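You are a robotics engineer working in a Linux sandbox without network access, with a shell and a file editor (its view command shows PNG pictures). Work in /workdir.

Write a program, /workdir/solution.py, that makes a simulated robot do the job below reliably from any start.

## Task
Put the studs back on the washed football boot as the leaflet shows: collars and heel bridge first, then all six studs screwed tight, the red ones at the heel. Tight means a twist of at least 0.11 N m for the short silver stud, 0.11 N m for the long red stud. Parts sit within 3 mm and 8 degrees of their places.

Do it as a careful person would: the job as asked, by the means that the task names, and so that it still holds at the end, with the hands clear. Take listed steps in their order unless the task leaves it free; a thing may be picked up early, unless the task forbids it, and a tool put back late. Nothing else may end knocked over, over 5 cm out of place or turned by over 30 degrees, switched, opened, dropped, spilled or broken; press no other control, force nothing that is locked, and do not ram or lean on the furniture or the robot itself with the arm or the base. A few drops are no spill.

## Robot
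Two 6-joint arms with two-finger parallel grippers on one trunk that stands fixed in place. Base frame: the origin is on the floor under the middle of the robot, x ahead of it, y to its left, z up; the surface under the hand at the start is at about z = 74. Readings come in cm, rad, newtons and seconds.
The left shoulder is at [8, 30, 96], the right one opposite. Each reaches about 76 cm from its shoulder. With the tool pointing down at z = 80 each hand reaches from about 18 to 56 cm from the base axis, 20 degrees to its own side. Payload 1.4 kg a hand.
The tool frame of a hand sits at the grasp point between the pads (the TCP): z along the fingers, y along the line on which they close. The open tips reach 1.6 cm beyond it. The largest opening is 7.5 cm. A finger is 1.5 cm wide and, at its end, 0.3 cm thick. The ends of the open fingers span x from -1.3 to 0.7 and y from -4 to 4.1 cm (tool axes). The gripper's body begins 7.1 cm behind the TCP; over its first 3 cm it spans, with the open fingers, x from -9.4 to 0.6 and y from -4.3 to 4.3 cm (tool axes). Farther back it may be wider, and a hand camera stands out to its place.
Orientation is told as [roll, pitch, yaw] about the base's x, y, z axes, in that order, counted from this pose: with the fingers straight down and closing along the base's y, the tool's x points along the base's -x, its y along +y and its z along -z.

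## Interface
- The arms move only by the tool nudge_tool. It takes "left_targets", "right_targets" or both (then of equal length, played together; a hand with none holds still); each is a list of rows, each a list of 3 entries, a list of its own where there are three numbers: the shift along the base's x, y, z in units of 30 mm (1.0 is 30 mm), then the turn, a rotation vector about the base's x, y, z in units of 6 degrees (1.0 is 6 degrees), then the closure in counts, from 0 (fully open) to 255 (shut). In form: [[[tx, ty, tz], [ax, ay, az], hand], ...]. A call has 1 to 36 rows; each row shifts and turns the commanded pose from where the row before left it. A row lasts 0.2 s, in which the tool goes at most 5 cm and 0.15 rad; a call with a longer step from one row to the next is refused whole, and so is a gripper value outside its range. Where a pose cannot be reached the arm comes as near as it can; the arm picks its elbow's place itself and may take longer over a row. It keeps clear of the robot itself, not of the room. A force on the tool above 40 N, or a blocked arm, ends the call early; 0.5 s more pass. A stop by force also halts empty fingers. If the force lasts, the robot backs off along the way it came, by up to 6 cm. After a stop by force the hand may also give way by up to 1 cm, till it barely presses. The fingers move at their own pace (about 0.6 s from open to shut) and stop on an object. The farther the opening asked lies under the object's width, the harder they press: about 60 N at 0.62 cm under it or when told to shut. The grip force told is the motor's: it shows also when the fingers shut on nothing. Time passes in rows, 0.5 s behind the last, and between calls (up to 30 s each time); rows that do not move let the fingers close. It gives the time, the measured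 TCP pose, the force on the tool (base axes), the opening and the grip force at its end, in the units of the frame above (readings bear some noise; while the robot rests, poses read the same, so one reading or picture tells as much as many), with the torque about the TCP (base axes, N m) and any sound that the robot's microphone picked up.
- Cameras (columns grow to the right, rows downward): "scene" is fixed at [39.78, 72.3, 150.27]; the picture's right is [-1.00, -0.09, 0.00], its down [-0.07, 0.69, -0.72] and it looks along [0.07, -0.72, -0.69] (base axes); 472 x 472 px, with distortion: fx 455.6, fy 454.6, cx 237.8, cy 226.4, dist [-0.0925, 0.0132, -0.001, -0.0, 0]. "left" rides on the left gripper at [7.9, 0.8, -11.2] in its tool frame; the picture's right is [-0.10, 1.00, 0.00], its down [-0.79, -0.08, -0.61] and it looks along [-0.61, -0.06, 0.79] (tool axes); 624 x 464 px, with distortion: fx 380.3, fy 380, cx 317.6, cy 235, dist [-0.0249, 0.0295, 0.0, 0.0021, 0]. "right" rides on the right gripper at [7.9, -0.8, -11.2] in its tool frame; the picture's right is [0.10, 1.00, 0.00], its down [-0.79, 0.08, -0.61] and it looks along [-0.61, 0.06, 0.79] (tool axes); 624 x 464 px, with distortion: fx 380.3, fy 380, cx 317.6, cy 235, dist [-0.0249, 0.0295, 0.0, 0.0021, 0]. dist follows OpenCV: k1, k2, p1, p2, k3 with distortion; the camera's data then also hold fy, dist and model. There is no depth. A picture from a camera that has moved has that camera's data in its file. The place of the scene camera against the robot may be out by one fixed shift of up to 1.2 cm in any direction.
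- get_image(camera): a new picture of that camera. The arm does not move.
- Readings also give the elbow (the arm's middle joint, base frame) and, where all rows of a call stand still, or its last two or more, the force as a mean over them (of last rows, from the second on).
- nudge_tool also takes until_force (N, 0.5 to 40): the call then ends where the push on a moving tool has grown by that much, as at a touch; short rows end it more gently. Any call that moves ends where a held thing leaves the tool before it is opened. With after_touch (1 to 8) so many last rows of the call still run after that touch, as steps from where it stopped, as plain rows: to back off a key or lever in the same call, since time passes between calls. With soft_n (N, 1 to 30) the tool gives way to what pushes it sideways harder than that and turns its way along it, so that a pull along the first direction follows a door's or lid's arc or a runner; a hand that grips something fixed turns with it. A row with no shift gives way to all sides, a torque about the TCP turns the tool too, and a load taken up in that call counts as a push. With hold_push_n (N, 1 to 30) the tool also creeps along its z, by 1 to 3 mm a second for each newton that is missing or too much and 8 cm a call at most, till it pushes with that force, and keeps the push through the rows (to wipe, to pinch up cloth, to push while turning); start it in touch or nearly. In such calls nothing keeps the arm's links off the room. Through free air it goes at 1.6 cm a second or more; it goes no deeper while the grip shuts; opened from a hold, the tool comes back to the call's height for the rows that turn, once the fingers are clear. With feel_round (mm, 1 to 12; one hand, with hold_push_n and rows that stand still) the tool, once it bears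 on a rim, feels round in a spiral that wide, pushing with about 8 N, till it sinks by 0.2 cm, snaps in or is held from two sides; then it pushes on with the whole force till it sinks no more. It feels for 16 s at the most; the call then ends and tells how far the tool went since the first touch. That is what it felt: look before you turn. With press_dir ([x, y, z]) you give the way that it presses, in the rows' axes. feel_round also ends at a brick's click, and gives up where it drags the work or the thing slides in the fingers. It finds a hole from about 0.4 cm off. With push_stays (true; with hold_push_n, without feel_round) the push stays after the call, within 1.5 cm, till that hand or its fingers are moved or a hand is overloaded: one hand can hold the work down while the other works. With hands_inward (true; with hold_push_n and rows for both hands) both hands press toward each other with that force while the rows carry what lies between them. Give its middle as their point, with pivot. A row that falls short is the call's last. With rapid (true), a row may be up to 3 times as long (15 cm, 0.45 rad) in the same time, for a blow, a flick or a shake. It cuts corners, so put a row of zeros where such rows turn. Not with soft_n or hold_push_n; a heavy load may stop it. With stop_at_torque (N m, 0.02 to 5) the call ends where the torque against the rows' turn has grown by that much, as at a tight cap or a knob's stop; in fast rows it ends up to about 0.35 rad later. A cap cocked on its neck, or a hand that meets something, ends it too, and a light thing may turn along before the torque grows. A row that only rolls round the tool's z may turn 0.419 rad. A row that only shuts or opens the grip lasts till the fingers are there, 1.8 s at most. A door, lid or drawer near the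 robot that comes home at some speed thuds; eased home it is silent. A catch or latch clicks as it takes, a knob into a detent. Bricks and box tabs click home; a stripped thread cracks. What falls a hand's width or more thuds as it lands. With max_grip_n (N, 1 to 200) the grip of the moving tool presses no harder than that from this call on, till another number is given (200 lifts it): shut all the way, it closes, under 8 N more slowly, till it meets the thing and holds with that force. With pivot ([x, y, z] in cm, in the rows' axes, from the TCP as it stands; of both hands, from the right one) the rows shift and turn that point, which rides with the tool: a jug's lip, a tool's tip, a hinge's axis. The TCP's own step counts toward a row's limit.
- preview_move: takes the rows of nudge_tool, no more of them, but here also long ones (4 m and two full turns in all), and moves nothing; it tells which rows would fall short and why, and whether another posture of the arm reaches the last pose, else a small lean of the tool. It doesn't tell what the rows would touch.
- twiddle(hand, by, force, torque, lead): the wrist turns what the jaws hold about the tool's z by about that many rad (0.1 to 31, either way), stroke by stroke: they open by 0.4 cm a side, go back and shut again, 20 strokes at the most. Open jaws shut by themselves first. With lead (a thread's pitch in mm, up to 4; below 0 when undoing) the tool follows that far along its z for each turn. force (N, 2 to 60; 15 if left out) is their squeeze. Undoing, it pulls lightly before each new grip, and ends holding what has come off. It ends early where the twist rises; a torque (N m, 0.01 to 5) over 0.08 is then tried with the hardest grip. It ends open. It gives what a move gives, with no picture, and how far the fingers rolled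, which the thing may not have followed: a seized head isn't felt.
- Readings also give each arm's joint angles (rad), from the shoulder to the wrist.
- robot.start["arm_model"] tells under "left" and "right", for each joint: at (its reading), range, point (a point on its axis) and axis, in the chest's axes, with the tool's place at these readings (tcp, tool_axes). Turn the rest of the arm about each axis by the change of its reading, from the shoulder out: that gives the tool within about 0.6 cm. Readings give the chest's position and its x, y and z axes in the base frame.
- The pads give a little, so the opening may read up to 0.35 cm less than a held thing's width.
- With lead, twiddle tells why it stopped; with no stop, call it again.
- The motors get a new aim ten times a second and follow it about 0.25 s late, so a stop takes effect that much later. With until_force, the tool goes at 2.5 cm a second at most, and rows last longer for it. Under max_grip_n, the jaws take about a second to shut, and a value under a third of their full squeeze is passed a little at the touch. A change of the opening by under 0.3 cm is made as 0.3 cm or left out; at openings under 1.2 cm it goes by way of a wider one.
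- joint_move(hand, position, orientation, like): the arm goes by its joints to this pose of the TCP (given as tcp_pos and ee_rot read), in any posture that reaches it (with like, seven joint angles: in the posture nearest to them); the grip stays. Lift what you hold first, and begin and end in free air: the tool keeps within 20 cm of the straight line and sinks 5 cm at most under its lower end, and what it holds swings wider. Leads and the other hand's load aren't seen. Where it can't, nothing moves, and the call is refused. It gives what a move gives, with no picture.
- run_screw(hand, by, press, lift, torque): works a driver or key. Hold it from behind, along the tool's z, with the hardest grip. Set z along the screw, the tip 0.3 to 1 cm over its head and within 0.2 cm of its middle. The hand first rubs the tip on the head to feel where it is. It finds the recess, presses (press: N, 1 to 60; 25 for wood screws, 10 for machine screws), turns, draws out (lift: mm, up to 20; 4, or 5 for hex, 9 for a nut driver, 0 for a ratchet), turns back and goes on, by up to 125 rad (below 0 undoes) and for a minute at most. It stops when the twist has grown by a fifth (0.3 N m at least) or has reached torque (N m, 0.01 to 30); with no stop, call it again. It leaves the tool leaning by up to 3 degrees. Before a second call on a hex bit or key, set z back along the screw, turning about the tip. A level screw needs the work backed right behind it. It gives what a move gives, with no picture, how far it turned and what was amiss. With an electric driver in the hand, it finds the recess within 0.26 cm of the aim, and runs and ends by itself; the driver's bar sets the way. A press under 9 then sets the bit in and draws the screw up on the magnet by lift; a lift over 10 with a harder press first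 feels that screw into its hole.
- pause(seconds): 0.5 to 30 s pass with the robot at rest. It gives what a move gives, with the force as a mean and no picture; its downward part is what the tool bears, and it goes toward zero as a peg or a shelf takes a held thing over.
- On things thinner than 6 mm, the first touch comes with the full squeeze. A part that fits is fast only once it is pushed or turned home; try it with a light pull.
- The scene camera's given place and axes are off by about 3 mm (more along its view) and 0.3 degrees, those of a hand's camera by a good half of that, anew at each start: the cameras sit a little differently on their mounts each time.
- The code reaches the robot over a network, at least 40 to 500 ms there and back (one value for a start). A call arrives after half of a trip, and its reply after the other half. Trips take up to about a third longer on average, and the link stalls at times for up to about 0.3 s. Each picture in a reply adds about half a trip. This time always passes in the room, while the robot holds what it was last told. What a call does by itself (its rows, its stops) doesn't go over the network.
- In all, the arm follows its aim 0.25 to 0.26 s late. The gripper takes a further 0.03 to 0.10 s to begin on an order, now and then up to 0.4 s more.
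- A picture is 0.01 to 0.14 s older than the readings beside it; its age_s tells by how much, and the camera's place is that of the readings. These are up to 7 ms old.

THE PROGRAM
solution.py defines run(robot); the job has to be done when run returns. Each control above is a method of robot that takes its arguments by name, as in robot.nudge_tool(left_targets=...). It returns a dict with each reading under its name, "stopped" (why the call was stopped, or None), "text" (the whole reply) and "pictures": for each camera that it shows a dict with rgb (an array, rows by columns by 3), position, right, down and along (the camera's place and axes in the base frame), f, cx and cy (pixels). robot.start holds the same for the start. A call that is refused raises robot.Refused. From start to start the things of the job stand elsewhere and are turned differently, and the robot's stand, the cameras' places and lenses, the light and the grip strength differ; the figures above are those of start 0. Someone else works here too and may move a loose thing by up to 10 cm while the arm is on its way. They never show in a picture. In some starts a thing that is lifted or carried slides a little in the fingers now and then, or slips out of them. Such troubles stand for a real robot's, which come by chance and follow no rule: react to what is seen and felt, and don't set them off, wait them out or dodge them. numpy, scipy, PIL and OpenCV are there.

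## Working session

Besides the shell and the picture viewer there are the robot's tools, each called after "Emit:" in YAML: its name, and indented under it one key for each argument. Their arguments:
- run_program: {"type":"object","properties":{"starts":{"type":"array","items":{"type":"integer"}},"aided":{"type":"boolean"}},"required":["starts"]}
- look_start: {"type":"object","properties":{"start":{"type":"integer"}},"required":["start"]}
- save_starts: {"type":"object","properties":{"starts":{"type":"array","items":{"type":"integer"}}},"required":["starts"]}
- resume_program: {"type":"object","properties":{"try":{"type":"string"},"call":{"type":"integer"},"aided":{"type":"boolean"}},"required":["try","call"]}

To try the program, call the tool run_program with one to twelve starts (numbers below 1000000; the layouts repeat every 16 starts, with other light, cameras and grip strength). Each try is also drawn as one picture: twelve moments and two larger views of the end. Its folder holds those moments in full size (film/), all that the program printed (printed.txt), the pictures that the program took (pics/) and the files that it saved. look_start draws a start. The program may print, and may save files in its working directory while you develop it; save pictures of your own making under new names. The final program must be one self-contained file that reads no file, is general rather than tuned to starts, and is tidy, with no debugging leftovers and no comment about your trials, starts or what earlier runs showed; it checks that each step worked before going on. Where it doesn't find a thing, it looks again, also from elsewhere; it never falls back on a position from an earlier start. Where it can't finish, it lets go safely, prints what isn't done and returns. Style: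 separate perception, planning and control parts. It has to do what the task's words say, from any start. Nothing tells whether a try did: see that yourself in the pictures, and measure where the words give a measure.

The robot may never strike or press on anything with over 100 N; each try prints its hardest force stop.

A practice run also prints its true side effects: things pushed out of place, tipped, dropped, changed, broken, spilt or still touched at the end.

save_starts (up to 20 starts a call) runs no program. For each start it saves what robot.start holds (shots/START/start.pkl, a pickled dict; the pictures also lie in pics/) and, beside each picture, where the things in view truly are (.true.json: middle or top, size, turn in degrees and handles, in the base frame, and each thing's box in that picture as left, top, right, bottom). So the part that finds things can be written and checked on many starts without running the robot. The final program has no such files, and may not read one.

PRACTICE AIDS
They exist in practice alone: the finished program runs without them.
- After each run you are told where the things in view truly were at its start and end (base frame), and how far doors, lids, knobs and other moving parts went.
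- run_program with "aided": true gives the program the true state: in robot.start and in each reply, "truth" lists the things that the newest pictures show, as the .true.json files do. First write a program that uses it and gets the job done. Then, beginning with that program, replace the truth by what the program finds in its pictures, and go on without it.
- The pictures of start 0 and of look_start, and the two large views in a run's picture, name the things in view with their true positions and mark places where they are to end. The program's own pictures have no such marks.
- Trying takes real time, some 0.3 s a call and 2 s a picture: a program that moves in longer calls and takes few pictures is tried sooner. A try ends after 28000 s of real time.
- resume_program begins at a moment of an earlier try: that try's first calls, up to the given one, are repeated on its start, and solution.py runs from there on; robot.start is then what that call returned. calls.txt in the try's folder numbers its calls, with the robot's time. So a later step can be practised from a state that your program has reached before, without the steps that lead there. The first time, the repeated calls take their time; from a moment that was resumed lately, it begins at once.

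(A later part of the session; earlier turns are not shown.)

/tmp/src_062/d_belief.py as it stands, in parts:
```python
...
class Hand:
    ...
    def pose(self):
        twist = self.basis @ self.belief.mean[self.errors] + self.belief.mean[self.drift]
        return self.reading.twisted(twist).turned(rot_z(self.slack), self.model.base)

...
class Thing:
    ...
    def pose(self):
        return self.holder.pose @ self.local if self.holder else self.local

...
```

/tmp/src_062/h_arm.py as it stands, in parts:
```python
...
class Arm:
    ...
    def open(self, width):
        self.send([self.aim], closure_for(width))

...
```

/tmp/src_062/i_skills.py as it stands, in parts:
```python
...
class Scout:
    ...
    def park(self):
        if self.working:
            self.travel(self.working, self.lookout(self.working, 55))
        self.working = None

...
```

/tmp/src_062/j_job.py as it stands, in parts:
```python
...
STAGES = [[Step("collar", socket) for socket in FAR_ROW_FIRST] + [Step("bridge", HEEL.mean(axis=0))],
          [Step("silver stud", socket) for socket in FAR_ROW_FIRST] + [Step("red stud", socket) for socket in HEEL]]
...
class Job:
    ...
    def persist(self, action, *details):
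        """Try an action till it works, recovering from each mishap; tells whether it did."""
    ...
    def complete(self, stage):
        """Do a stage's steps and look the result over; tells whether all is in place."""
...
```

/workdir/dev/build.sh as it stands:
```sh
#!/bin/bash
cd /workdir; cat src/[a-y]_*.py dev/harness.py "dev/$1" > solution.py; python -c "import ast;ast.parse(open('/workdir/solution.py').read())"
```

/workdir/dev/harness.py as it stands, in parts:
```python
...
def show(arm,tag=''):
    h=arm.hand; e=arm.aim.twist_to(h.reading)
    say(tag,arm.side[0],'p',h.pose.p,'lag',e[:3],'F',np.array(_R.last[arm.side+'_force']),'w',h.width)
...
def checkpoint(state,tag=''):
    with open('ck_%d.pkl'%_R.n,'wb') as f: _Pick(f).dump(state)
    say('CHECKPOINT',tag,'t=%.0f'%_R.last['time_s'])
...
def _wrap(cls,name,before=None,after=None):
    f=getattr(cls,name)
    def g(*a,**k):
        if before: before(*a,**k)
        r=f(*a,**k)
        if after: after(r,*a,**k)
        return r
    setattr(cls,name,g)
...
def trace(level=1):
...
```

Emit:
run_program:
  starts: [435,436,437,438,439,440,441,442,443,444,445,446]

```text
start 435: the program ran to its end; ended at 1979 s after 1071 calls; force stops 0; side effects: none; picture: runs/062_start435/film.png
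truly, at the start (base frame, cm): yellow stud collar middle [34.0, -16.4, 74.5], turned -95.0 degrees; yellow stud collar middle [45.8, -10.2, 74.5], turned 93.0 degrees; yellow stud collar middle [62.0, -13.3, 74.5], turned 42.0 degrees; yellow stud collar middle [58.6, 2.3, 74.5], turned -158.0 degrees; white heel bridge middle [51.0, -4.9, 74.5], turned -99.0 degrees; short silver stud middle [48.8, -43.9, 76.0], turned -106.0 degrees; short silver stud middle [47.5, -48.4, 76.0], turned -89.0 degrees; short silver stud middle [53.1, -45.2, 76.0], turned -72.0 degrees; short silver stud middle [51.8, -49.6, 76.0], turned -55.0 degrees; long red stud middle [57.4, -46.5, 76.3], turned -38.0 degrees; long red stud middle [56.1, -50.9, 76.3], turned -21.0 degrees; stud block middle [52.5, -47.4, 75.0], turned -106.0 degrees
truly, at the end (base frame, cm): yellow stud collar middle [46.6, -31.0, 89.8], turned -130.0 degrees; yellow stud collar middle [48.0, -37.0, 89.8], turned 103.0 degrees; yellow stud collar middle [52.8, -31.0, 89.8], turned 57.0 degrees; yellow stud collar middle [52.4, -37.0, 89.8], turned 152.0 degrees; white heel bridge middle [50.0, -18.1, 89.8], turned -90.0 degrees; short silver stud middle [48.0, -37.0, 90.3], turned 140.0 degrees; short silver stud middle [52.4, -37.0, 90.3], turned -102.0 degrees; short silver stud middle [46.7, -31.0, 90.3], turned -150.0 degrees; short silver stud middle [52.9, -31.0, 90.3], turned -87.0 degrees; long red stud middle [48.0, -18.2, 90.6], turned -70.0 degrees; long red stud middle [52.0, -18.2, 90.6], turned -21.0 degrees; stud block middle [52.1, -46.8, 75.0], turned -106.0 degrees

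start 436: the program ran to its end; ended at 2183 s after 1162 calls; force stops 0; side effects: none; picture: runs/062_start436/film.png
truly, at the start (base frame, cm): yellow stud collar middle [47.4, 27.5, 74.5], turned -7.0 degrees; yellow stud collar middle [47.4, 41.1, 74.5], turned 165.0 degrees; yellow stud collar middle [51.7, 31.7, 74.5], turned -17.0 degrees; white heel bridge middle [65.3, 30.9, 74.5], turned 5.0 degrees; short silver stud middle [35.9, -18.5, 76.0], turned -71.0 degrees; short silver stud middle [37.4, -22.9, 76.0], turned -54.0 degrees; short silver stud middle [40.2, -17.1, 76.0], turned -37.0 degrees; short silver stud middle [41.7, -21.4, 76.0], turned -20.0 degrees; long red stud middle [44.4, -15.6, 76.3], turned -3.0 degrees; long red stud middle [45.9, -19.9, 76.3], turned 14.0 degrees; stud block middle [40.9, -19.2, 75.0], turned -71.0 degrees; leaflet middle [77.8, -7.2, 87.3], turned -86.0 degrees
truly, at the end (base frame, cm): yellow stud collar middle [52.5, -7.0, 89.8], turned -76.0 degrees; yellow stud collar middle [48.0, -7.0, 89.8], turned 106.0 degrees; yellow stud collar middle [46.7, -1.0, 89.8], turned 14.0 degrees; yellow stud collar middle [52.8, -1.0, 89.8], turned -94.0 degrees; white heel bridge middle [49.9, 11.8, 89.8], turned -90.0 degrees; short silver stud middle [52.4, -7.0, 90.3], turned -118.0 degrees; short silver stud middle [48.0, -7.0, 90.3], turned -62.0 degrees; short silver stud middle [52.9, -1.0, 90.3], turned -113.0 degrees; short silver stud middle [46.6, -1.0, 90.3], turned -49.0 degrees; long red stud middle [52.0, 11.8, 90.6], turned -50.0 degrees; long red stud middle [48.0, 11.8, 90.6], turned 22.0 degrees; stud block middle [40.3, -19.3, 75.0], turned -70.0 degrees
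Trouble: the fingers missed the collar.

start 437: the program ran to its end; ended at 1976 s after 1115 calls; force stops 0; side effects: none; picture: runs/062_start437/film.png
truly, at the start (base frame, cm): yellow stud collar middle [28.2, 4.3, 74.5], turned 68.0 degrees; yellow stud collar middle [33.8, 23.0, 74.5], turned -116.0 degrees; yellow stud collar middle [44.3, 23.0, 74.5], turned -73.0 degrees; short silver stud middle [38.9, -21.3, 76.0], turned -92.0 degrees; short silver stud middle [51.6, -31.6, 74.7], turned 78.0 degrees; short silver stud middle [43.4, -21.5, 76.0], turned -58.0 degrees; short silver stud middle [43.2, -26.1, 76.0], turned -41.0 degrees; long red stud middle [47.9, -21.7, 76.3], turned -24.0 degrees; long red stud middle [47.7, -26.3, 76.3], turned -7.0 degrees; stud block middle [43.3, -23.8, 75.0], turned -92.0 degrees
truly, at the end (base frame, cm): yellow stud collar middle [46.6, -6.0, 89.8], turned -15.0 degrees; yellow stud collar middle [52.4, -12.0, 89.8], turned -168.0 degrees; yellow stud collar middle [48.0, -12.0, 89.8], turned 43.0 degrees; yellow stud collar middle [52.9, -6.0, 89.8], turned -154.0 degrees; white heel bridge middle [50.0, 6.7, 89.8], turned 90.0 degrees; short silver stud middle [52.8, -6.0, 90.3], turned -121.0 degrees; short silver stud middle [46.7, -6.0, 90.3], turned 50.0 degrees; short silver stud middle [48.0, -12.0, 90.3], turned -69.0 degrees; short silver stud middle [52.4, -12.0, 90.3], turned -118.0 degrees; long red stud middle [48.0, 6.8, 90.6], turned -88.0 degrees; long red stud middle [52.0, 6.8, 90.6], turned 6.0 degrees; stud block middle [43.0, -24.1, 75.0], turned -93.0 degrees

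start 438: the program ran to its end; ended at 2029 s after 1097 calls; force stops 0; side effects: none; picture: runs/062_start438/film.png
truly, at the start (base frame, cm): yellow stud collar middle [19.6, 41.0, 74.5], turned 69.0 degrees; yellow stud collar middle [30.1, 53.8, 74.5], turned 21.0 degrees; yellow stud collar middle [42.5, 50.3, 74.5], turned -122.0 degrees; white heel bridge middle [29.9, 46.2, 74.5], turned -156.0 degrees; short silver stud middle [55.7, 16.3, 76.0], turned -69.0 degrees; short silver stud middle [57.3, 12.0, 76.0], turned -52.0 degrees; short silver stud middle [59.9, 17.9, 76.0], turned -35.0 degrees; short silver stud middle [61.5, 13.6, 76.0], turned -18.0 degrees; long red stud middle [64.1, 19.5, 76.3], turned -1.0 degrees; long red stud middle [65.7, 15.2, 76.3], turned 16.0 degrees; stud block middle [60.7, 15.7, 75.0], turned -69.0 degrees; leaflet middle [56.7, 59.0, 87.3], turned -42.0 degrees; black drip cup middle [61.2, -63.6, 75.0], turned -140.0 degrees
truly, at the end (base frame, cm): yellow stud collar middle [52.6, 28.6, 89.8], turned -75.0 degrees; yellow stud collar middle [44.2, 28.7, 89.8], turned -21.0 degrees; yellow stud collar middle [48.6, 33.1, 89.8], turned -134.0 degrees; yellow stud collar middle [49.4, 25.5, 89.8], turned -152.0 degrees; white heel bridge middle [37.5, 40.1, 89.8], turned -45.0 degrees; short silver stud middle [49.5, 25.5, 90.3], turned -93.0 degrees; short silver stud middle [52.6, 28.6, 90.3], turned -93.0 degrees; short silver stud middle [44.3, 28.7, 90.3], turned -153.0 degrees; short silver stud middle [48.7, 33.1, 90.3], turned -21.0 degrees; long red stud middle [39.0, 41.6, 90.6], turned -14.0 degrees; long red stud middle [36.2, 38.7, 90.6], turned -15.0 degrees; leaflet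 middle [56.7, 59.0, 87.3], turned -42.0 degrees
Trouble: the collar is not where it was.

start 439: the program ran to its end; ended at 2002 s after 1092 calls; force stops 0; side effects: none; picture: runs/062_start439/film.png
truly, at the start (base frame, cm): yellow stud collar middle [35.1, 13.7, 74.5], turned 6.0 degrees; yellow stud collar middle [43.5, 17.8, 74.5], turned -135.0 degrees; yellow stud collar middle [51.5, 9.0, 74.5], turned -157.0 degrees; yellow stud collar middle [37.5, 19.4, 74.5], turned -68.0 degrees; white heel bridge middle [62.3, 16.4, 74.5], turned -170.0 degrees; short silver stud middle [43.4, -38.6, 76.0], turned -59.0 degrees; short silver stud middle [45.7, -42.6, 76.0], turned -42.0 degrees; short silver stud middle [47.2, -36.4, 76.0], turned -25.0 degrees; short silver stud middle [49.6, -40.3, 76.0], turned -8.0 degrees; long red stud middle [51.1, -34.1, 76.3], turned 9.0 degrees; long red stud middle [53.5, -38.0, 76.3], turned 26.0 degrees; stud block middle [48.4, -38.3, 75.0], turned -59.0 degrees; leaflet middle [74.2, -10.6, 87.3], turned -100.0 degrees
truly, at the end (base frame, cm): yellow stud collar middle [52.4, -17.0, 89.8], turned -34.0 degrees; yellow stud collar middle [48.0, -17.0, 89.8], turned -173.0 degrees; yellow stud collar middle [46.6, -11.0, 89.8], turned -127.0 degrees; yellow stud collar middle [52.9, -11.0, 89.8], turned -111.0 degrees; white heel bridge middle [50.0, 1.8, 89.8], turned -90.0 degrees; short silver stud middle [48.0, -17.0, 90.3], turned -75.0 degrees; short silver stud middle [52.4, -17.0, 90.3], turned -65.0 degrees; short silver stud middle [52.8, -11.0, 90.3], turned -8.0 degrees; short silver stud middle [46.7, -11.0, 90.3], turned 3.0 degrees; long red stud middle [48.0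, 1.8, 90.6], turned 10.0 degrees; long red stud middle [52.0, 1.8, 90.6], turned 13.0 degrees; stud block middle [47.6, -38.0, 75.0], turned -60.0 degrees

start 440: the program ran to its end; ended at 2026 s after 1151 calls; force stops 0; side effects: none; picture: runs/062_start440/film.png
truly, at the start (base frame, cm): yellow stud collar middle [59.0, 24.9, 74.5], turned -152.0 degrees; yellow stud collar middle [46.2, 43.6, 74.5], turned -119.0 degrees; yellow stud collar middle [42.0, 13.8, 74.5], turned -110.0 degrees; yellow stud collar middle [50.2, 27.0, 74.5], turned 44.0 degrees; white heel bridge middle [73.9, 21.4, 74.5], turned -144.0 degrees; short silver stud middle [45.2, -27.4, 76.0], turned -76.0 degrees; short silver stud middle [46.3, -31.9, 76.0], turned -59.0 degrees; short silver stud middle [49.5, -26.3, 76.0], turned -42.0 degrees; short silver stud middle [50.7, -30.8, 76.0], turned -25.0 degrees; long red stud middle [53.9, -25.2, 76.3], turned -8.0 degrees; long red stud middle [55.0, -29.7, 76.3], turned 9.0 degrees; stud block middle [50.1, -28.5, 75.0], turned -76.0 degrees; leaflet middle [78.1, -9.7, 87.3], turned -95.0 degrees
truly, at the end (base frame, cm): yellow stud collar middle [52.8, -1.0, 89.8], turned 164.0 degrees; yellow stud collar middle [48.0, -7.0, 89.8], turned 168.0 degrees; yellow stud collar middle [46.6, -1.0, 89.8], turned -122.0 degrees; yellow stud collar middle [52.4, -7.0, 89.8], turned -13.0 degrees; white heel bridge middle [50.0, 11.7, 89.8], turned -90.0 degrees; short silver stud middle [52.4, -7.0, 90.3], turned -88.0 degrees; short silver stud middle [48.0, -7.0, 90.3], turned -54.0 degrees; short silver stud middle [52.9, -1.0, 90.3], turned -108.0 degrees; short silver stud middle [46.7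, -1.0, 90.3], turned -35.0 degrees; long red stud middle [48.0, 11.8, 90.6], turned 24.0 degrees; long red stud middle [52.0, 11.8, 90.6], turned 13.0 degrees; stud block middle [49.3, -28.4, 75.0], turned -77.0 degrees
Trouble: the fingers missed the bridge.

start 441: the program ran to its end; ended at 2023 s after 1131 calls; force stops 0; side effects: none; picture: runs/062_start441/film.png
truly, at the start (base frame, cm): yellow stud collar middle [55.9, 29.4, 74.5], turned 89.0 degrees; yellow stud collar middle [50.0, 43.9, 74.5], turned 97.0 degrees; yellow stud collar middle [62.4, 25.1, 74.5], turned 43.0 degrees; yellow stud collar middle [52.0, 31.0, 74.5], turned -163.0 degrees; white heel bridge middle [67.0, 39.3, 74.5], turned 174.0 degrees; short silver stud middle [40.2, -14.7, 76.0], turned -79.0 degrees; short silver stud middle [41.1, -19.2, 76.0], turned -62.0 degrees; short silver stud middle [44.6, -13.8, 76.0], turned -45.0 degrees; short silver stud middle [45.5, -18.4, 76.0], turned -28.0 degrees; long red stud middle [49.0, -13.0, 76.3], turned -11.0 degrees; long red stud middle [49.9, -17.5, 76.3], turned 6.0 degrees; stud block middle [45.0, -16.1, 75.0], turned -79.0 degrees
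truly, at the end (base frame, cm): yellow stud collar middle [57.9, 4.0, 89.8], turned 59.0 degrees; yellow stud collar middle [57.4, -2.0, 89.8], turned 40.0 degrees; yellow stud collar middle [51.6, 4.0, 89.8], turned 26.0 degrees; yellow stud collar middle [53.0, -2.0, 89.8], turned 164.0 degrees; white heel bridge middle [55.0, 16.7, 89.8], turned 90.0 degrees; short silver stud middle [51.7, 4.0, 90.3], turned -87.0 degrees; short silver stud middle [53.0, -2.0, 90.3], turned -59.0 degrees; short silver stud middle [57.4, -2.0, 90.3], turned -59.0 degrees; short silver stud middle [57.9, 4.0, 90.3], turned -31.0 degrees; long red stud middle [57.0, 16.8, 90.6], turned -45.0 degrees; long red stud middle [53.0, 16.8, 90.6], turned 7.0 degrees; black drip cup middle [-1.7, -73.3, 75.0], turned 175.0 degrees

start 442: the program ran to its end; ended at 1977 s after 1126 calls; force stops 0; side effects: none; picture: runs/062_start442/film.png
truly, at the start (base frame, cm): yellow stud collar middle [44.3, 9.0, 74.5], turned 70.0 degrees; yellow stud collar middle [54.3, 18.0, 74.5], turned 164.0 degrees; yellow stud collar middle [62.2, 15.8, 74.5], turned -111.0 degrees; yellow stud collar middle [57.8, 25.8, 74.5], turned -54.0 degrees; white heel bridge middle [64.9, 26.1, 74.5], turned 172.0 degrees; short silver stud middle [48.2, -18.5, 76.0], turned -113.0 degrees; short silver stud middle [46.4, -22.7, 76.0], turned -96.0 degrees; short silver stud middle [52.3, -20.3, 76.0], turned -79.0 degrees; short silver stud middle [50.5, -24.5, 76.0], turned -62.0 degrees; long red stud middle [56.4, -22.0, 76.3], turned -45.0 degrees; long red stud middle [54.6, -26.2, 76.3], turned -28.0 degrees; stud block middle [51.4, -22.4, 75.0], turned -113.0 degrees
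truly, at the end (base frame, cm): yellow stud collar middle [57.4, -12.0, 89.8], turned 38.0 degrees; yellow stud collar middle [51.7, -6.0, 89.8], turned 89.0 degrees; yellow stud collar middle [53.0, -12.0, 89.8], turned -155.0 degrees; yellow stud collar middle [57.9, -6.0, 89.8], turned -85.0 degrees; white heel bridge middle [55.0, 6.7, 89.8], turned 90.0 degrees; short silver stud middle [53.0, -12.0, 90.3], turned 175.0 degrees; short silver stud middle [57.8, -6.0, 90.3], turned -138.0 degrees; short silver stud middle [51.7, -6.0, 90.3], turned -148.0 degrees; short silver stud middle [57.4, -12.0, 90.3], turned -63.0 degrees; long red stud middle [53.0, 6.8, 90.6], turned -46.0 degrees; long red stud middle [57.0, 6.8, 90.6], turned -36.0 degrees

start 443: the program ran to its end; ended at 2137 s after 1116 calls; force stops 0; side effects: none; picture: runs/062_start443/film.png
truly, at the start (base frame, cm): yellow stud collar middle [34.4, 21.8, 74.5], turned -31.0 degrees; yellow stud collar middle [53.1, 35.2, 74.5], turned -27.0 degrees; yellow stud collar middle [42.1, 18.1, 74.5], turned -71.0 degrees; white heel bridge middle [68.3, 28.4, 74.5], turned -101.0 degrees; short silver stud middle [43.7, -22.5, 76.0], turned -89.0 degrees; short silver stud middle [43.8, -27.1, 76.0], turned -72.0 degrees; short silver stud middle [48.2, -22.4, 76.0], turned -55.0 degrees; short silver stud middle [48.3, -27.0, 76.0], turned -38.0 degrees; long red stud middle [52.7, -22.3, 76.3], turned -21.0 degrees; long red stud middle [52.8, -26.9, 76.3], turned -4.0 degrees; stud block middle [48.3, -24.7, 75.0], turned -89.0 degrees; leaflet middle [75.0, -5.9, 87.3], turned -96.0 degrees
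truly, at the end (base frame, cm): yellow stud collar middle [46.6, -6.0, 89.8], turned -77.0 degrees; yellow stud collar middle [52.4, -12.0, 89.8], turned -76.0 degrees; yellow stud collar middle [48.0, -12.0, 89.8], turned -104.0 degrees; yellow stud collar middle [52.8, -6.0, 89.8], turned 15.0 degrees; white heel bridge middle [50.0, 6.7, 89.8], turned -90.0 degrees; short silver stud middle [52.4, -12.0, 90.3], turned -128.0 degrees; short silver stud middle [48.0, -12.0, 90.3], turned -66.0 degrees; short silver stud middle [46.7, -6.0, 90.3], turned -71.0 degrees; short silver stud middle [52.8, -6.0, 90.3], turned -57.0 degrees; long red stud middle [48.0, 6.8, 90.6], turned -84.0 degrees; long red stud middle [52.0, 6.8, 90.6], turned 10.0 degrees; stud block middle [47.6, -24.8, 75.0], turned -90.0 degrees

start 444: the program ran to its end; ended at 2078 s after 1089 calls; force stops 0; side effects: none; picture: runs/062_start444/film.png
truly, at the start (base frame, cm): yellow stud collar middle [36.8, 15.6, 74.5], turned -67.0 degrees; yellow stud collar middle [53.1, 26.3, 74.5], turned 59.0 degrees; yellow stud collar middle [39.7, 5.4, 74.5], turned 8.0 degrees; yellow stud collar middle [57.5, 24.2, 74.5], turned -6.0 degrees; white heel bridge middle [56.0, 16.7, 74.5], turned -1.0 degrees; short silver stud middle [43.2, -34.8, 76.0], turned -69.0 degrees; short silver stud middle [44.8, -39.1, 76.0], turned -52.0 degrees; short silver stud middle [47.4, -33.2, 76.0], turned -35.0 degrees; short silver stud middle [49.0, -37.4, 76.0], turned -18.0 degrees; long red stud middle [51.6, -31.5, 76.3], turned -1.0 degrees; long red stud middle [53.2, -35.8, 76.3], turned 16.0 degrees; stud block middle [48.2, -35.3, 75.0], turned -69.0 degrees
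truly, at the end (base frame, cm): yellow stud collar middle [52.8, -11.0, 89.8], turned -149.0 degrees; yellow stud collar middle [46.6, -11.0, 89.8], turned 3.0 degrees; yellow stud collar middle [52.4, -17.0, 89.8], turned -23.0 degrees; yellow stud collar middle [48.0, -17.0, 89.8], turned -57.0 degrees; white heel bridge middle [49.9, 1.8, 89.8], turned 90.0 degrees; short silver stud middle [52.4, -17.0, 90.3], turned -121.0 degrees; short silver stud middle [48.0, -17.0, 90.3], turned -8.0 degrees; short silver stud middle [46.7, -11.0, 90.3], turned 3.0 degrees; short silver stud middle [52.9, -11.0, 90.3], turned -23.0 degrees; long red stud middle [52.0, 1.8, 90.6], turned 1.0 degrees; long red stud middle [48.0, 1.8, 90.6], turned 8.0 degrees; stud block middle [47.6, -35.2, 75.0], turned -68.0 degrees

start 445: the program ran to its end; ended at 1957 s after 1069 calls; force stops 0; side effects: none; picture: runs/062_start445/film.png
truly, at the start (base frame, cm): yellow stud collar middle [45.4, 22.4, 74.5], turned -78.0 degrees; yellow stud collar middle [51.4, 23.0, 74.5], turned -81.0 degrees; yellow stud collar middle [59.1, 17.1, 74.5], turned 92.0 degrees; yellow stud collar middle [43.6, 28.3, 74.5], turned -114.0 degrees; white heel bridge middle [59.0, 33.9, 74.5], turned 153.0 degrees; short silver stud middle [41.2, -24.9, 76.0], turned -66.0 degrees; short silver stud middle [43.1, -29.1, 76.0], turned -49.0 degrees; short silver stud middle [45.3, -23.1, 76.0], turned -32.0 degrees; short silver stud middle [47.2, -27.3, 76.0], turned -15.0 degrees; long red stud middle [49.4, -21.2, 76.3], turned 2.0 degrees; long red stud middle [51.3, -25.4, 76.3], turned 19.0 degrees; stud block middle [46.2, -25.2, 75.0], turned -66.0 degrees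; leaflet middle [79.8, -12.8, 87.3], turned -107.0 degrees
truly, at the end (base frame, cm): yellow stud collar middle [57.4, -12.0, 89.8], turned -121.0 degrees; yellow stud collar middle [51.7, -6.0, 89.8], turned -125.0 degrees; yellow stud collar middle [53.0, -12.0, 89.8], turned 45.0 degrees; yellow stud collar middle [57.8, -6.0, 89.8], turned -146.0 degrees; white heel bridge middle [55.0, 6.8, 89.8], turned 90.0 degrees; short silver stud middle [57.8, -6.0, 90.3], turned -67.0 degrees; short silver stud middle [53.0, -12.0, 90.3], turned -66.0 degrees; short silver stud middle [51.6, -6.0, 90.3], turned -58.0 degrees; short silver stud middle [57.4, -12.0, 90.3], turned -7.0 degrees; long red stud middle [57.0, 6.8, 90.6], turned 13.0 degrees; long red stud middle [53.0, 6.8, 90.6], turned 11.0 degrees; stud block middle [45.5, -25.3, 75.0], turned -65.0 degrees

start 446: the program ran to its end; ended at 2092 s after 1197 calls; force stops 0; side effects: none; picture: runs/062_start446/film.png
truly, at the start (base frame, cm): yellow stud collar middle [41.6, 39.6, 74.5], turned 118.0 degrees; yellow stud collar middle [57.2, 41.9, 74.5], turned -98.0 degrees; yellow stud collar middle [61.6, 27.4, 74.5], turned -64.0 degrees; yellow stud collar middle [43.0, 49.6, 74.5], turned -170.0 degrees; white heel bridge middle [67.7, 37.2, 74.5], turned -142.0 degrees; short silver stud middle [48.3, -20.0, 74.7], turned -84.0 degrees; short silver stud middle [46.3, -5.4, 76.0], turned -94.0 degrees; short silver stud middle [43.5, -9.1, 76.0], turned -77.0 degrees; long red stud middle [49.8, -8.2, 76.3], turned -60.0 degrees; long red stud middle [47.0, -11.8, 76.3], turned -43.0 degrees; stud block middle [44.9, -7.2, 75.0], turned -128.0 degrees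; leaflet middle [80.5, 10.3, 87.3], turned -93.0 degrees
truly, at the end (base frame, cm): yellow stud collar middle [52.4, 3.0, 89.8], turned 68.0 degrees; yellow stud collar middle [52.9, 9.0, 89.8], turned -160.0 degrees; yellow stud collar middle [46.6, 9.0, 89.8], turned -79.0 degrees; yellow stud collar middle [48.0, 3.0, 89.8], turned 119.0 degrees; white heel bridge middle [50.0, 21.7, 89.8], turned -90.0 degrees; short silver stud middle [48.0, 3.0, 90.3], turned 116.0 degrees; short silver stud middle [46.7, 9.0, 90.3], turned 30.0 degrees; short silver stud middle [52.8, 9.0, 90.3], turned -109.0 degrees; short silver stud middle [52.4, 3.0, 90.3], turned 162.0 degrees; long red stud middle [48.0, 21.8, 90.6], turned -100.0 degrees; long red stud middle [52.0, 21.8, 90.6], turned -42.0 degrees; black drip cup middle [-6.7, -68.3, 75.0], turned 175.0 degrees
Trouble: the silver stud is not where it was.
```

```bash
cd /workdir; cat dev/um.py; for s in 436 440; do echo == $s; cat runs/062_start$s/printed.txt; ls runs/062_start$s/pics | grep -n scene | grep png | head -20 | tr '\n' ' '; echo; done
```

```text
import sys,glob,os,numpy as np,cv2
# usage: um.py cols scale run:n[,n|a-b] ...   (raw pictures; env CROP)
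cols,scale=int(sys.argv[1]),float(sys.argv[2]); ims=[]
for arg in sys.argv[3:]:
    run,ns=arg.split(':'); d=glob.glob('/workdir/runs/%s*'%run.replace('_','_start'))[0]
    files=sorted(glob.glob(d+'/pics/*.png'),key=lambda p:int(os.path.basename(p).split('_')[0]))
    for a in ns.split(','):
        lo,hi=(map(int,a.split('-')) if '-' in a else (int(a),int(a)))
        for f in files:
            n=os.path.basename(f)[:-4]
            if lo<=int(n.split('_')[0])<=hi:
                im=cv2.imread(f)
                if 'scene' not in n: im=im[::-1,::-1].copy()
                if os.environ.get('CROP'): x0,y0,x1,y1=map(int,os.environ['CROP'].split(',')); im=im[y0:y1,x0:x1]
                im=cv2.resize(im,None,fx=scale,fy=scale,interpolation=cv2.INTER_AREA if scale<1 else cv2.INTER_CUBIC); cv2.putText(im,n,(4,18),0,.55,(0,255,255),2); ims.append(im)
h=max(i.shape[0] for i in ims);w=max(i.shape[1] for i in ims); M=np.zeros(((len(ims)+cols-1)//cols*h,cols*w,3),np.uint8)
for k,i in enumerate(ims): M[k//cols*h:k//cols*h+i.shape[0],k%cols*w:k%cols*w+i.shape[1]]=i
cv2.imwrite('/workdir/pics/m.png',M)
== 436
Trouble: the fingers missed the collar.
6:000_scene.png 8:006_scene.png 22:027_scene.png 24:028_scene.png 32:047_scene.png 
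== 440
Trouble: the fingers missed the bridge.
6:000_scene.png 8:006_scene.png 22:026_scene.png 24:027_scene.png 118:197_scene.png 
```

View /workdir/runs/062_start436/film.png

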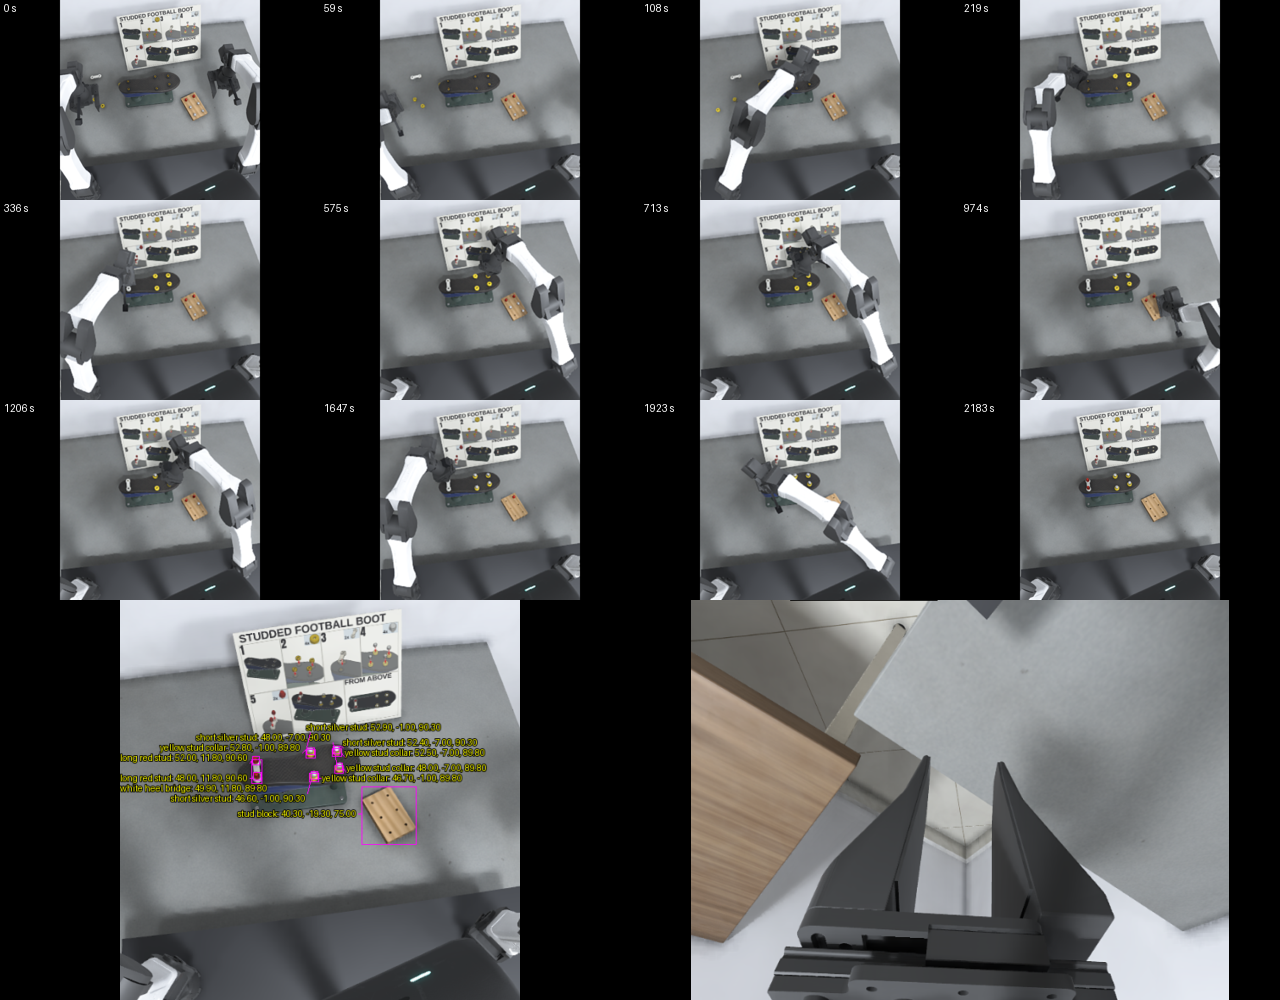

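```bash
cd /workdir/dev; python um.py 5 0.42 062_436:28-52 062_440:180-203; ls ../runs/062_start436/pics | grep png | sed -n 12,20p | tr '\n' ' '; sed -n '28,48p' ../runs/062_start436/calls.txt | tr '\n' ';'; echo; sed -n '180,198p' ../runs/062_start440/calls.txt | tr '\n' ';'
```

```text
028_scene.png 030_left.png 033_left.png 036_left.png 047_scene.png 049_left.png 052_left.png 055_left.png 064_left.png 28 57.6 s get_image;29 59.2 s nudge_tool;30 60.3 s nudge_tool;31 61.2 s nudge_tool;32 62.2 s nudge_tool;33 63.1 s nudge_tool;34 65.3 s nudge_tool;35 66.8 s nudge_tool;36 70.1 s nudge_tool;37 70.4 s get_image;38 74.7 s nudge_tool;39 75.0 s get_image;40 77.2 s nudge_tool;41 77.5 s get_image;42 79.2 s nudge_tool;43 80.8 s nudge_tool;44 81.0 s get_image;45 82.5 s nudge_tool;46 83.5 s nudge_tool;47 85.3 s nudge_tool;48 87.0 s nudge_tool;
180 260.4 s nudge_tool;181 262.1 s nudge_tool;182 267.2 s nudge_tool;183 270.6 s nudge_tool;184 272.4 s nudge_tool;185 272.5 s get_image;186 274.1 s nudge_tool;187 274.2 s get_image;188 275.2 s nudge_tool;189 276.0 s nudge_tool;190 276.8 s nudge_tool;191 277.6 s nudge_tool;192 278.4 s nudge_tool;193 279.2 s nudge_tool;194 280.0 s nudge_tool;195 280.9 s nudge_tool;196 281.7 s nudge_tool;197 283.1 s nudge_tool;198 284.5 s nudge_tool;
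```

View /workdir/pics/m.png

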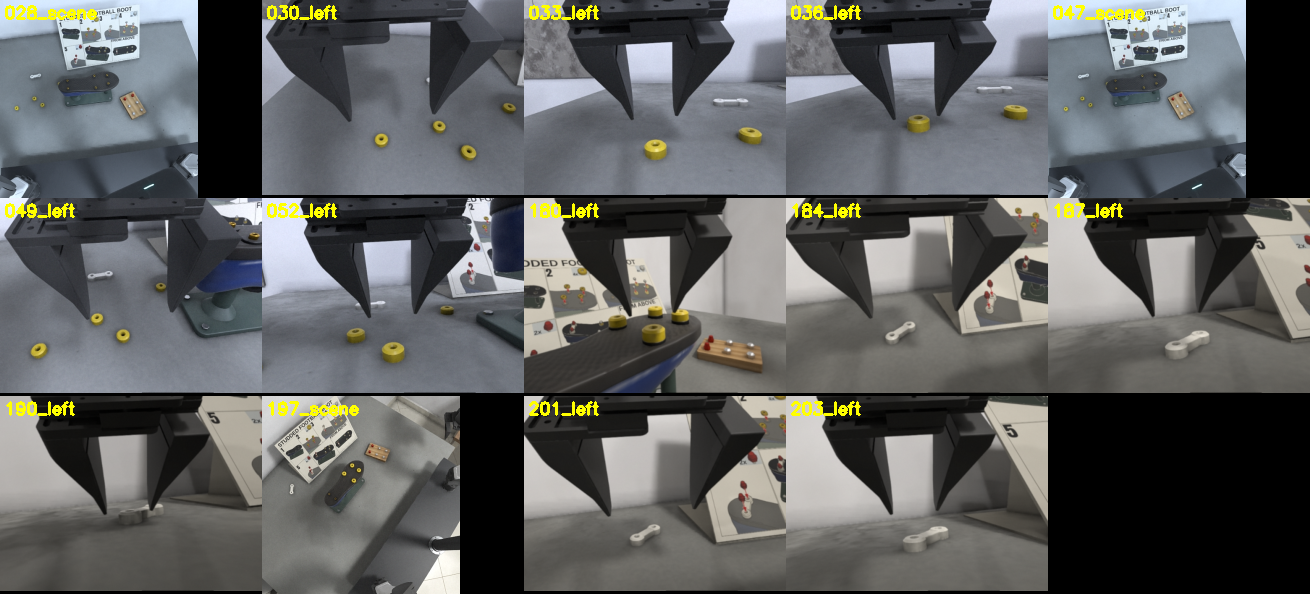

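```bash
cd /workdir/dev; cat full.py; sed -n 60,140p harness.py; cat scan.sh
```

```text
def main(robot):
    trace(2); job=Job(robot)
    try: job.work()
    finally: checkpoint(job,'end')
        if before: before(*a,**k)
        r=f(*a,**k)
        if after: after(r,*a,**k)
        return r
    setattr(cls,name,g)
def _tool(p): return '%s y%.0f t%.0f'%(p.p,(bearing(p.R[:,1])-np.pi/2)/DEG,np.arctan2(-p.R[2,0],-p.R[2,2])/DEG)
def _draw(v,things,tag):
    im=np.clip(v.picture.rgb,0,255).astype(np.uint8).copy()
    for t in things:
        for part in t.parts:
            if part[0].hue or isinstance(t,Part):
                o=v.outline(t,part)
                if o:
                    for u in o.pixels: im[int(round(u[1])),int(round(u[0]))]=(0,255,255)
    cv2.imwrite('fit_%04d.jpg'%_R.n,im[::-1,::-1,::-1] if v.camera.holder else im[...,::-1],[cv2.IMWRITE_JPEG_QUALITY,92])
_W=[]
def trace(level=1):
    _wrap(Job,'do',before=lambda j,step:checkpoint(j,str(step)))
    _wrap(Job,'choose',after=lambda r,*a:r and say('choose %.2f'%r.score,r.arm.side,r.part.kind,r.part.pose.p,'grip',_tool(r.part.pose@r.grip.tool),'to',r.goal.p))
    _wrap(Mishap,'__init__',before=lambda m,*a:say('MISHAP',*a,' '.join(_W[-20:]),_W.clear() or ''))
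    _wrap(Room,'study',after=lambda r,room,v:say('study',room.boot and room.boot.pose.p,'leaf %.2f'%room.leaflet_score,room.block and room.block.pose.p,[(p.kind[:3],*np.round(p.pose.p[:2]).astype(int).tolist()) for p in room.parts if p.holder is not room.boot]))
    _wrap(Arm,'lower',after=lambda r,arm,pose,*a,**k:show(arm,'lowered %s'%(np.array([arm.ahead,np.cross(UP,arm.ahead),UP])@(arm.hand.pose.p-pose.p))))
    _wrap(Fitter,'take',after=lambda r,f,arm,part,grip:say('took',arm.hand.width,part.local.p-grip.tool.inverse().p))
    _wrap(Planner,'sweep',after=lambda r,p,arm,*a:say('sweep',arm.side,'%.2f'%r[0],r[1] and np.degrees(r[1:])))
    _wrap(Wrench,'tighten',before=lambda w:_W.clear(),after=lambda r,w:say('tight',truth(_NM[w.part.kind],w.part.pose.p),'strokes',sum(x[0]=='|' for x in _W),' '.join(x.split()[1][1:] for x in _W if x[0]=='|'),'::',' '.join(_W[-22:]),_W.clear() or ''))
    _wrap(Wrench,'grip',after=lambda r,w:_W.append('|%d z%+.1f %.2f'%(_R.n,w.arm.hand.pose.p[2]-w.at(w.first).p[2],w.arm.hand.width)))
    _wrap(Wrench,'arc',after=lambda r,w,*a:w.arm.closure==255 and _W.append('%.2f'%w.arm.hand.width))
    _wrap(Fitter,'catches',after=lambda r,f,arm,*a:show(arm,'catches %s'%r))
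    _wrap(Fitter,"start_stud",after=lambda r,f,arm,part,place:say('started',truth(_NM[part.kind],part.pose.p)))
    _wrap(Fitter,'seat',after=lambda r,f,arm,part,place:say('seated',part.pose.p,truth(_NM[part.kind],part.pose.p)))
    _wrap(View,'fit',after=lambda r,v,*t:_draw(v,t,''))
    _wrap(Room,'refit',after=lambda r,room,v,part,*a:(not part.holder and 'stud' in part.kind and _draw(v,[part],''),say(' refit',r,part.kind,part.pose.p,'h%.0f'%(bearing(part.pose.R[:,1])/DEG-90))))
    if level>1:
        _wrap(View,'fit',after=lambda r,v,*t:say(' fit',' | '.join(' '.join('%s%.2f'%(getattr(k,'kind',k.parts[0][0].hue)[:2],x) for x in xs) for k,xs in r.items() if xs)))
        _wrap(View,'agreement',after=lambda r,v,t:say(' agree %.2f'%r))
        _wrap(Planner,'route',after=lambda r,p,arm,goal,s:say(' route',arm.side[0],r and len(r),_tool(goal)))
        _wrap(Arm,'shut',after=lambda r,arm,f:(f!=SCREW_FORCE or not 1.2<r<1.6) and show(arm,' shut'))
        _wrap(Arm,'play',after=lambda r,arm,*a,**k:(r or 'out of reach' in _R.last['text']) and show(arm,' STOP '+(r or 'out of reach')[:70]))
#!/bin/bash
for d in /workdir/runs/$1*; do t=$d/trace.txt
echo "$(basename $d) lowers $(grep -c lowered $t) nocatch $(grep -c 'catches False' $t) ejected $(grep 'MISHAP.*hand is empty' $t | grep -c '|') shift $(grep 'STOP.*left the tool' $t | grep -vc 'w 0\.[01]') reach $(grep -c 'STOP out of reach' $t) force $(grep STOP $t | grep -vc 'left the tool\|out of reach') badgrip $(grep ' shut' $t | awk '$NF<1.0' | wc -l) refitF $(grep -c 'refit False' $t) $(grep MISHAP $t | grep -v 'empty.*|' | sed 's/MISHAP //' | cut -c1-45 | tr '\n' ';')"
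done
```

```bash
cd /workdir/dev; cat > stage1.py <<'E'
def main(robot):
    trace(2); job=Job(robot)
    _wrap(Arm,'trim',after=lambda r,arm,*a:arm.hand.pose.p[2]<78 and show(arm,'  trim'))
    try: job.persist(job.scout.get_ready); job.complete(STAGES[0]); job.scout.park()
    finally: checkpoint(job,'end')
E
./build.sh stage1.py; grep -h "MISHAP the fingers missed" ../runs/05[2-7]*/trace.txt | cut -c1-60 | sort | uniq -c; grep -l "fingers missed" ../runs/05[2-9]*/printed.txt
```

```text
(no output)
```

Emit:
run_program:
  starts: [436,440]
  aided: true

```text
start 436: the program ran to its end; ended at 359 s after 242 calls; force stops 0; side effects: none; picture: runs/063_start436/film.png
truly, at the start (base frame, cm): yellow stud collar middle [47.4, 27.5, 74.5], turned -7.0 degrees; yellow stud collar middle [47.4, 41.1, 74.5], turned 165.0 degrees; yellow stud collar middle [51.7, 31.7, 74.5], turned -17.0 degrees; white heel bridge middle [65.3, 30.9, 74.5], turned 5.0 degrees; short silver stud middle [35.9, -18.5, 76.0], turned -71.0 degrees; short silver stud middle [37.4, -22.9, 76.0], turned -54.0 degrees; short silver stud middle [40.2, -17.1, 76.0], turned -37.0 degrees; short silver stud middle [41.7, -21.4, 76.0], turned -20.0 degrees; long red stud middle [44.4, -15.6, 76.3], turned -3.0 degrees; long red stud middle [45.9, -19.9, 76.3], turned 14.0 degrees; stud block middle [40.9, -19.2, 75.0], turned -71.0 degrees; leaflet middle [77.8, -7.2, 87.3], turned -86.0 degrees
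truly, at the end (base frame, cm): yellow stud collar middle [52.9, -1.0, 89.8], turned -24.0 degrees; yellow stud collar middle [52.4, -7.0, 89.8], turned 108.0 degrees; yellow stud collar middle [46.7, -1.0, 89.8], turned 46.0 degrees; yellow stud collar middle [48.1, -7.0, 89.8], turned -57.0 degrees; white heel bridge middle [50.0, 11.8, 89.8], turned -90.0 degrees; short silver stud middle [35.9, -18.5, 76.0], turned -71.0 degrees; short silver stud middle [37.4, -22.9, 76.0], turned -54.0 degrees; short silver stud middle [40.2, -17.1, 76.0], turned -37.0 degrees; short silver stud middle [41.7, -21.4, 76.0], turned -20.0 degrees; long red stud middle [44.4, -15.6, 76.3], turned -3.0 degrees; long red stud middle [45.9, -19.9, 76.3], turned 14.0 degrees; stud block middle [40.9, -19.2, 75.0], turned -71.0 degrees
Trouble: the collar is not where it was.
END calls 242 time 358.8 cpu 40

start 440: the program ran to its end; ended at 314 s after 232 calls; force stops 0; side effects: none; picture: runs/063_start440/film.png
truly, at the start (base frame, cm): yellow stud collar middle [59.0, 24.9, 74.5], turned -152.0 degrees; yellow stud collar middle [46.2, 43.6, 74.5], turned -119.0 degrees; yellow stud collar middle [42.0, 13.8, 74.5], turned -110.0 degrees; yellow stud collar middle [50.2, 27.0, 74.5], turned 44.0 degrees; white heel bridge middle [73.9, 21.4, 74.5], turned -144.0 degrees; short silver stud middle [45.2, -27.4, 76.0], turned -76.0 degrees; short silver stud middle [46.3, -31.9, 76.0], turned -59.0 degrees; short silver stud middle [49.5, -26.3, 76.0], turned -42.0 degrees; short silver stud middle [50.7, -30.8, 76.0], turned -25.0 degrees; long red stud middle [53.9, -25.2, 76.3], turned -8.0 degrees; long red stud middle [55.0, -29.7, 76.3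], turned 9.0 degrees; stud block middle [50.1, -28.5, 75.0], turned -76.0 degrees; leaflet middle [78.1, -9.7, 87.3], turned -95.0 degrees
truly, at the end (base frame, cm): yellow stud collar middle [52.8, -1.0, 89.8], turned -176.0 degrees; yellow stud collar middle [48.0, -6.9, 89.8], turned -177.0 degrees; yellow stud collar middle [46.6, -0.9, 89.8], turned -125.0 degrees; yellow stud collar middle [52.5, -7.0, 89.8], turned 5.0 degrees; white heel bridge middle [49.9, 11.8, 89.8], turned -90.0 degrees; short silver stud middle [45.2, -27.4, 76.0], turned -76.0 degrees; short silver stud middle [46.3, -31.9, 76.0], turned -59.0 degrees; short silver stud middle [49.5, -26.3, 76.0], turned -42.0 degrees; short silver stud middle [50.7, -30.8, 76.0], turned -25.0 degrees; long red stud middle [53.9, -25.2, 76.3], turned -8.0 degrees; long red stud middle [55.0, -29.7, 76.3], turned 9.0 degrees; stud block middle [50.1, -28.5, 75.0], turned -76.0 degrees
Trouble: the collar is not where it was.
END calls 232 time 314.4 cpu 41
```

```bash
cd /workdir; grep -v "^[0-9]*  fit\|agree" runs/063_start436/trace.txt | awk '$1>=25 && $1<=62' | cut -c1-170 | head -40; echo ======; n=$(grep -n "choose.*bridge" runs/063_start440/trace.txt | head -1 | cut -d: -f1); tail -n +$n runs/063_start440/trace.txt | grep -v "^[0-9]*  fit\|agree" | cut -c1-170 | head -24
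```

```text
25  refit True collar [46.51 41.57 74.  ] h-163
27   trim l p [45.77 41.43 76.54] lag [ 0.1  -0.03  0.2 ] F [-3.5 -0.1  3.1] w 3.8
28  refit True collar [46.48 41.53 74.  ] h-163
29   trim l p [45.72 41.28 75.84] lag [-0.04 -0.04  0.17] F [1.6 1.4 0. ] w 3.8
30   trim l p [45.81 41.2  75.85] lag [-0.16  0.03  0.2 ] F [-1.  -0.7  1.7] w 3.8
31   trim l p [45.82 41.27 75.79] lag [-0.16 -0.11  0.15] F [-1.4 -0.5  5.1] w 3.8
32  shut l p [46.12 41.39 75.8 ] lag [0.12 0.07 0.17] F [-0.8 -0.8  1.1] w 2.03
33 took 2.03 [ 0.17 -0.   -0.19]
33  route l 3 [52.05 -6.39 94.83] y-40 t40
49 lowered [ 0.   -0.05  0.2 ] l p [51.87 -6.45 91.44] lag [ 0.1  -0.25  0.9 ] F [-6.4  5.4  1.3] w 2.03
52 lowered [ 0.04 -0.03  0.02] l p [51.93 -6.45 91.27] lag [ 0.12 -0.35  0.88] F [ 2.  -1.9  2.4] w 2.03
57 seated [52.33 -6.73 89.53] ([52.4, -7.0, 89.8], 108.0, 0)
57 CHECKPOINT Step(kind='collar', socket=array([  2.9, -12.8,   0. ])) t=97
57 choose 0.99 left collar [46.53 28.18 74.  ] grip [46.9  27.93 75.89] y-214 t33 to [52.71 -0.73 89.53]
57  route l 3 [41.25 27.64 87.28] y-3 t10
61  refit True collar [46.83 27.66 74.  ] h-183
61 choose 0.99 left collar [46.83 27.66 74.  ] grip [47.28 27.64 75.89] y-183 t33 to [52.7  -0.73 89.54]
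61  route l 1 [46.39 27.68 79.39] y-3 t33
======
164 choose 0.52 left bridge [73.45 20.63 74.  ] grip [75.61 18.85 75.71] y-199 t50 to [35.45 -9.12 74.  ]
164  route l 3 [64.13 21.15 84.67] y-8 t30
168  refit True bridge [73.94 21.33 74.  ] h-235
168 choose 0.53 left bridge [73.94 21.33 74.  ] grip [75.97 19.56 75.71] y-190 t50 to [35.48  2.89 74.  ]
168  route l 1 [71.9  23.11 79.21] y-10 t50
170  refit True bridge [73.94 21.35 74.  ] h-234
171   trim l p [71.8  23.07 77.6 ] lag [ 0.03 -0.05  0.35] F [-3.7  0.5  2.7] w 3.92
172   trim l p [71.8  23.18 76.16] lag [-0.04  0.01  0.2 ] F [-15.    0.5   3.2] w 3.92
173  refit True bridge [73.97 21.36 74.  ] h-234
174   trim l p [71.91 23.3  75.75] lag [0.01 0.2  0.26] F [0.1 0.2 0.6] w 3.92
175   trim l p [71.92 23.19 75.63] lag [0.01 0.27 0.18] F [-2.7  1.   0.9] w 3.92
176  shut l p [72.13 23.05 75.82] lag [0.21 0.17 0.38] F [-1.4  0.4  0.9] w 1.93
177 took 1.93 [ 0.23  0.   -0.09]
177  route l 3 [35.    5.37 79.23] y-45 t50
182   trim l p [34.8   5.56 76.75] lag [-0.07  0.34 -0.15] F [-0.7  1.4  2.3] w 1.93
183   trim l p [34.93  5.25 76.92] lag [-0.15  0.22 -0.25] F [ 0.4  0.6 -3.8] w 1.93
185   trim l p [34.93  5.24 76.82] lag [-0.15  0.16 -0.1 ] F [-2.1  1.1  2.7] w 1.93
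186   trim l p [34.98  5.38 76.53] lag [-0.14  0.21 -0.14] F [-0.7  0.2  1.2] w 1.93
187   trim l p [34.98  5.39 76.38] lag [-0.16  0.21 -0.04] F [-1.4  0.2  1.6] w 1.93
188   trim l p [35.1   5.33 76.14] lag [-0.09  0.11 -0.03] F [ 0.  -0.2  3.2] w 1.93
189   trim l p [35.12  5.29 76.01] lag [0.03 0.07 0.09] F [-1.  -0.2  1.4] w 1.93
190   trim l p [35.26  5.22 75.98] lag [ 0.11 -0.09  0.31] F [-1.8  1.8  0.8] w 1.93
191   trim l p [35.37  5.11 75.99] lag [ 0.32 -0.23  0.57] F [0.1 0.3 2.4] w 1.93
192   trim l p [35.49  5.03 75.92] lag [ 0.5  -0.37  0.75] F [-0.3  0.2  2.5] w 1.93
```

```bash
cd /workdir; python - <<'E'
import glob,os,json
for s,lo,hi in ((436,27,52),(440,180,203)):
    d='runs/062_start%d'%s
    calls=[l.split() for l in open(d+'/calls.txt')]
    gi=[c for c in calls if c[-1]=='get_image']
    pics=sorted([os.path.basename(f) for f in glob.glob(d+'/pics/*.png') if not os.path.basename(f).startswith('000')],key=lambda f:int(f.split('_')[0]))
    print(len(gi),len(pics))
    sel=[(p,c[0],c[1]) for p,c in zip(pics,gi) if lo<=int(p.split('_')[0])<=hi]; print(sel)
    a,b=int(sel[0][1]),int(sel[-1][1]); print(' '.join('%s:%s%s'%(c[0],c[1],c[-1][0]) for c in calls[a-1:b]))
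E
cat runs/062_start436/pics/036_left.json | head -c 900; ls runs/062_start436
```

```text
134 134
[('027_scene.png', '20', '46.1'), ('028_scene.png', '21', '47.4'), ('030_left.png', '23', '51.7'), ('033_left.png', '25', '54.1'), ('036_left.png', '28', '57.6'), ('047_scene.png', '37', '70.4'), ('049_left.png', '39', '75.0'), ('052_left.png', '41', '77.5')]
20:46.1g 21:47.4g 22:51.5n 23:51.7g 24:53.9n 25:54.1g 26:55.8n 27:57.4n 28:57.6g 29:59.2n 30:60.3n 31:61.2n 32:62.2n 33:63.1n 34:65.3n 35:66.8n 36:70.1n 37:70.4g 38:74.7n 39:75.0g 40:77.2n 41:77.5g
132 132
[('180_left.png', '154', '195.8'), ('184_left.png', '157', '207.6'), ('187_left.png', '159', '216.0'), ('190_left.png', '162', '219.1'), ('197_scene.png', '168', '231.6'), ('201_left.png', '171', '244.9'), ('203_left.png', '173', '253.0')]
154:195.8g 155:203.1n 156:207.5n 157:207.6g 158:215.9n 159:216.0g 160:217.6n 161:219.0n 162:219.1g 163:220.5n 164:221.3n 165:223.3n 166:224.5n 167:231.5n 168:231.6g 169:239.0n 170:244.8n 171:244.9g 172:252.9n 173:253.0g
{"position": [33.73, 38.22, 79.93], "right": [-0.2071, 0.9724, 0.1081], "down": [0.2133, -0.0629, 0.9749], "along": [0.9548, 0.2249, -0.1944], "f": 380.3, "cx": 317.6, "cy": 235.0, "fy": 380.0, "dist": [-0.0249, 0.0295, 0.0, 0.0021, 0], "model": "radial", "age_s": 0.02}calls.txt
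film
film.png
pics
printed.txt
solution.py
```

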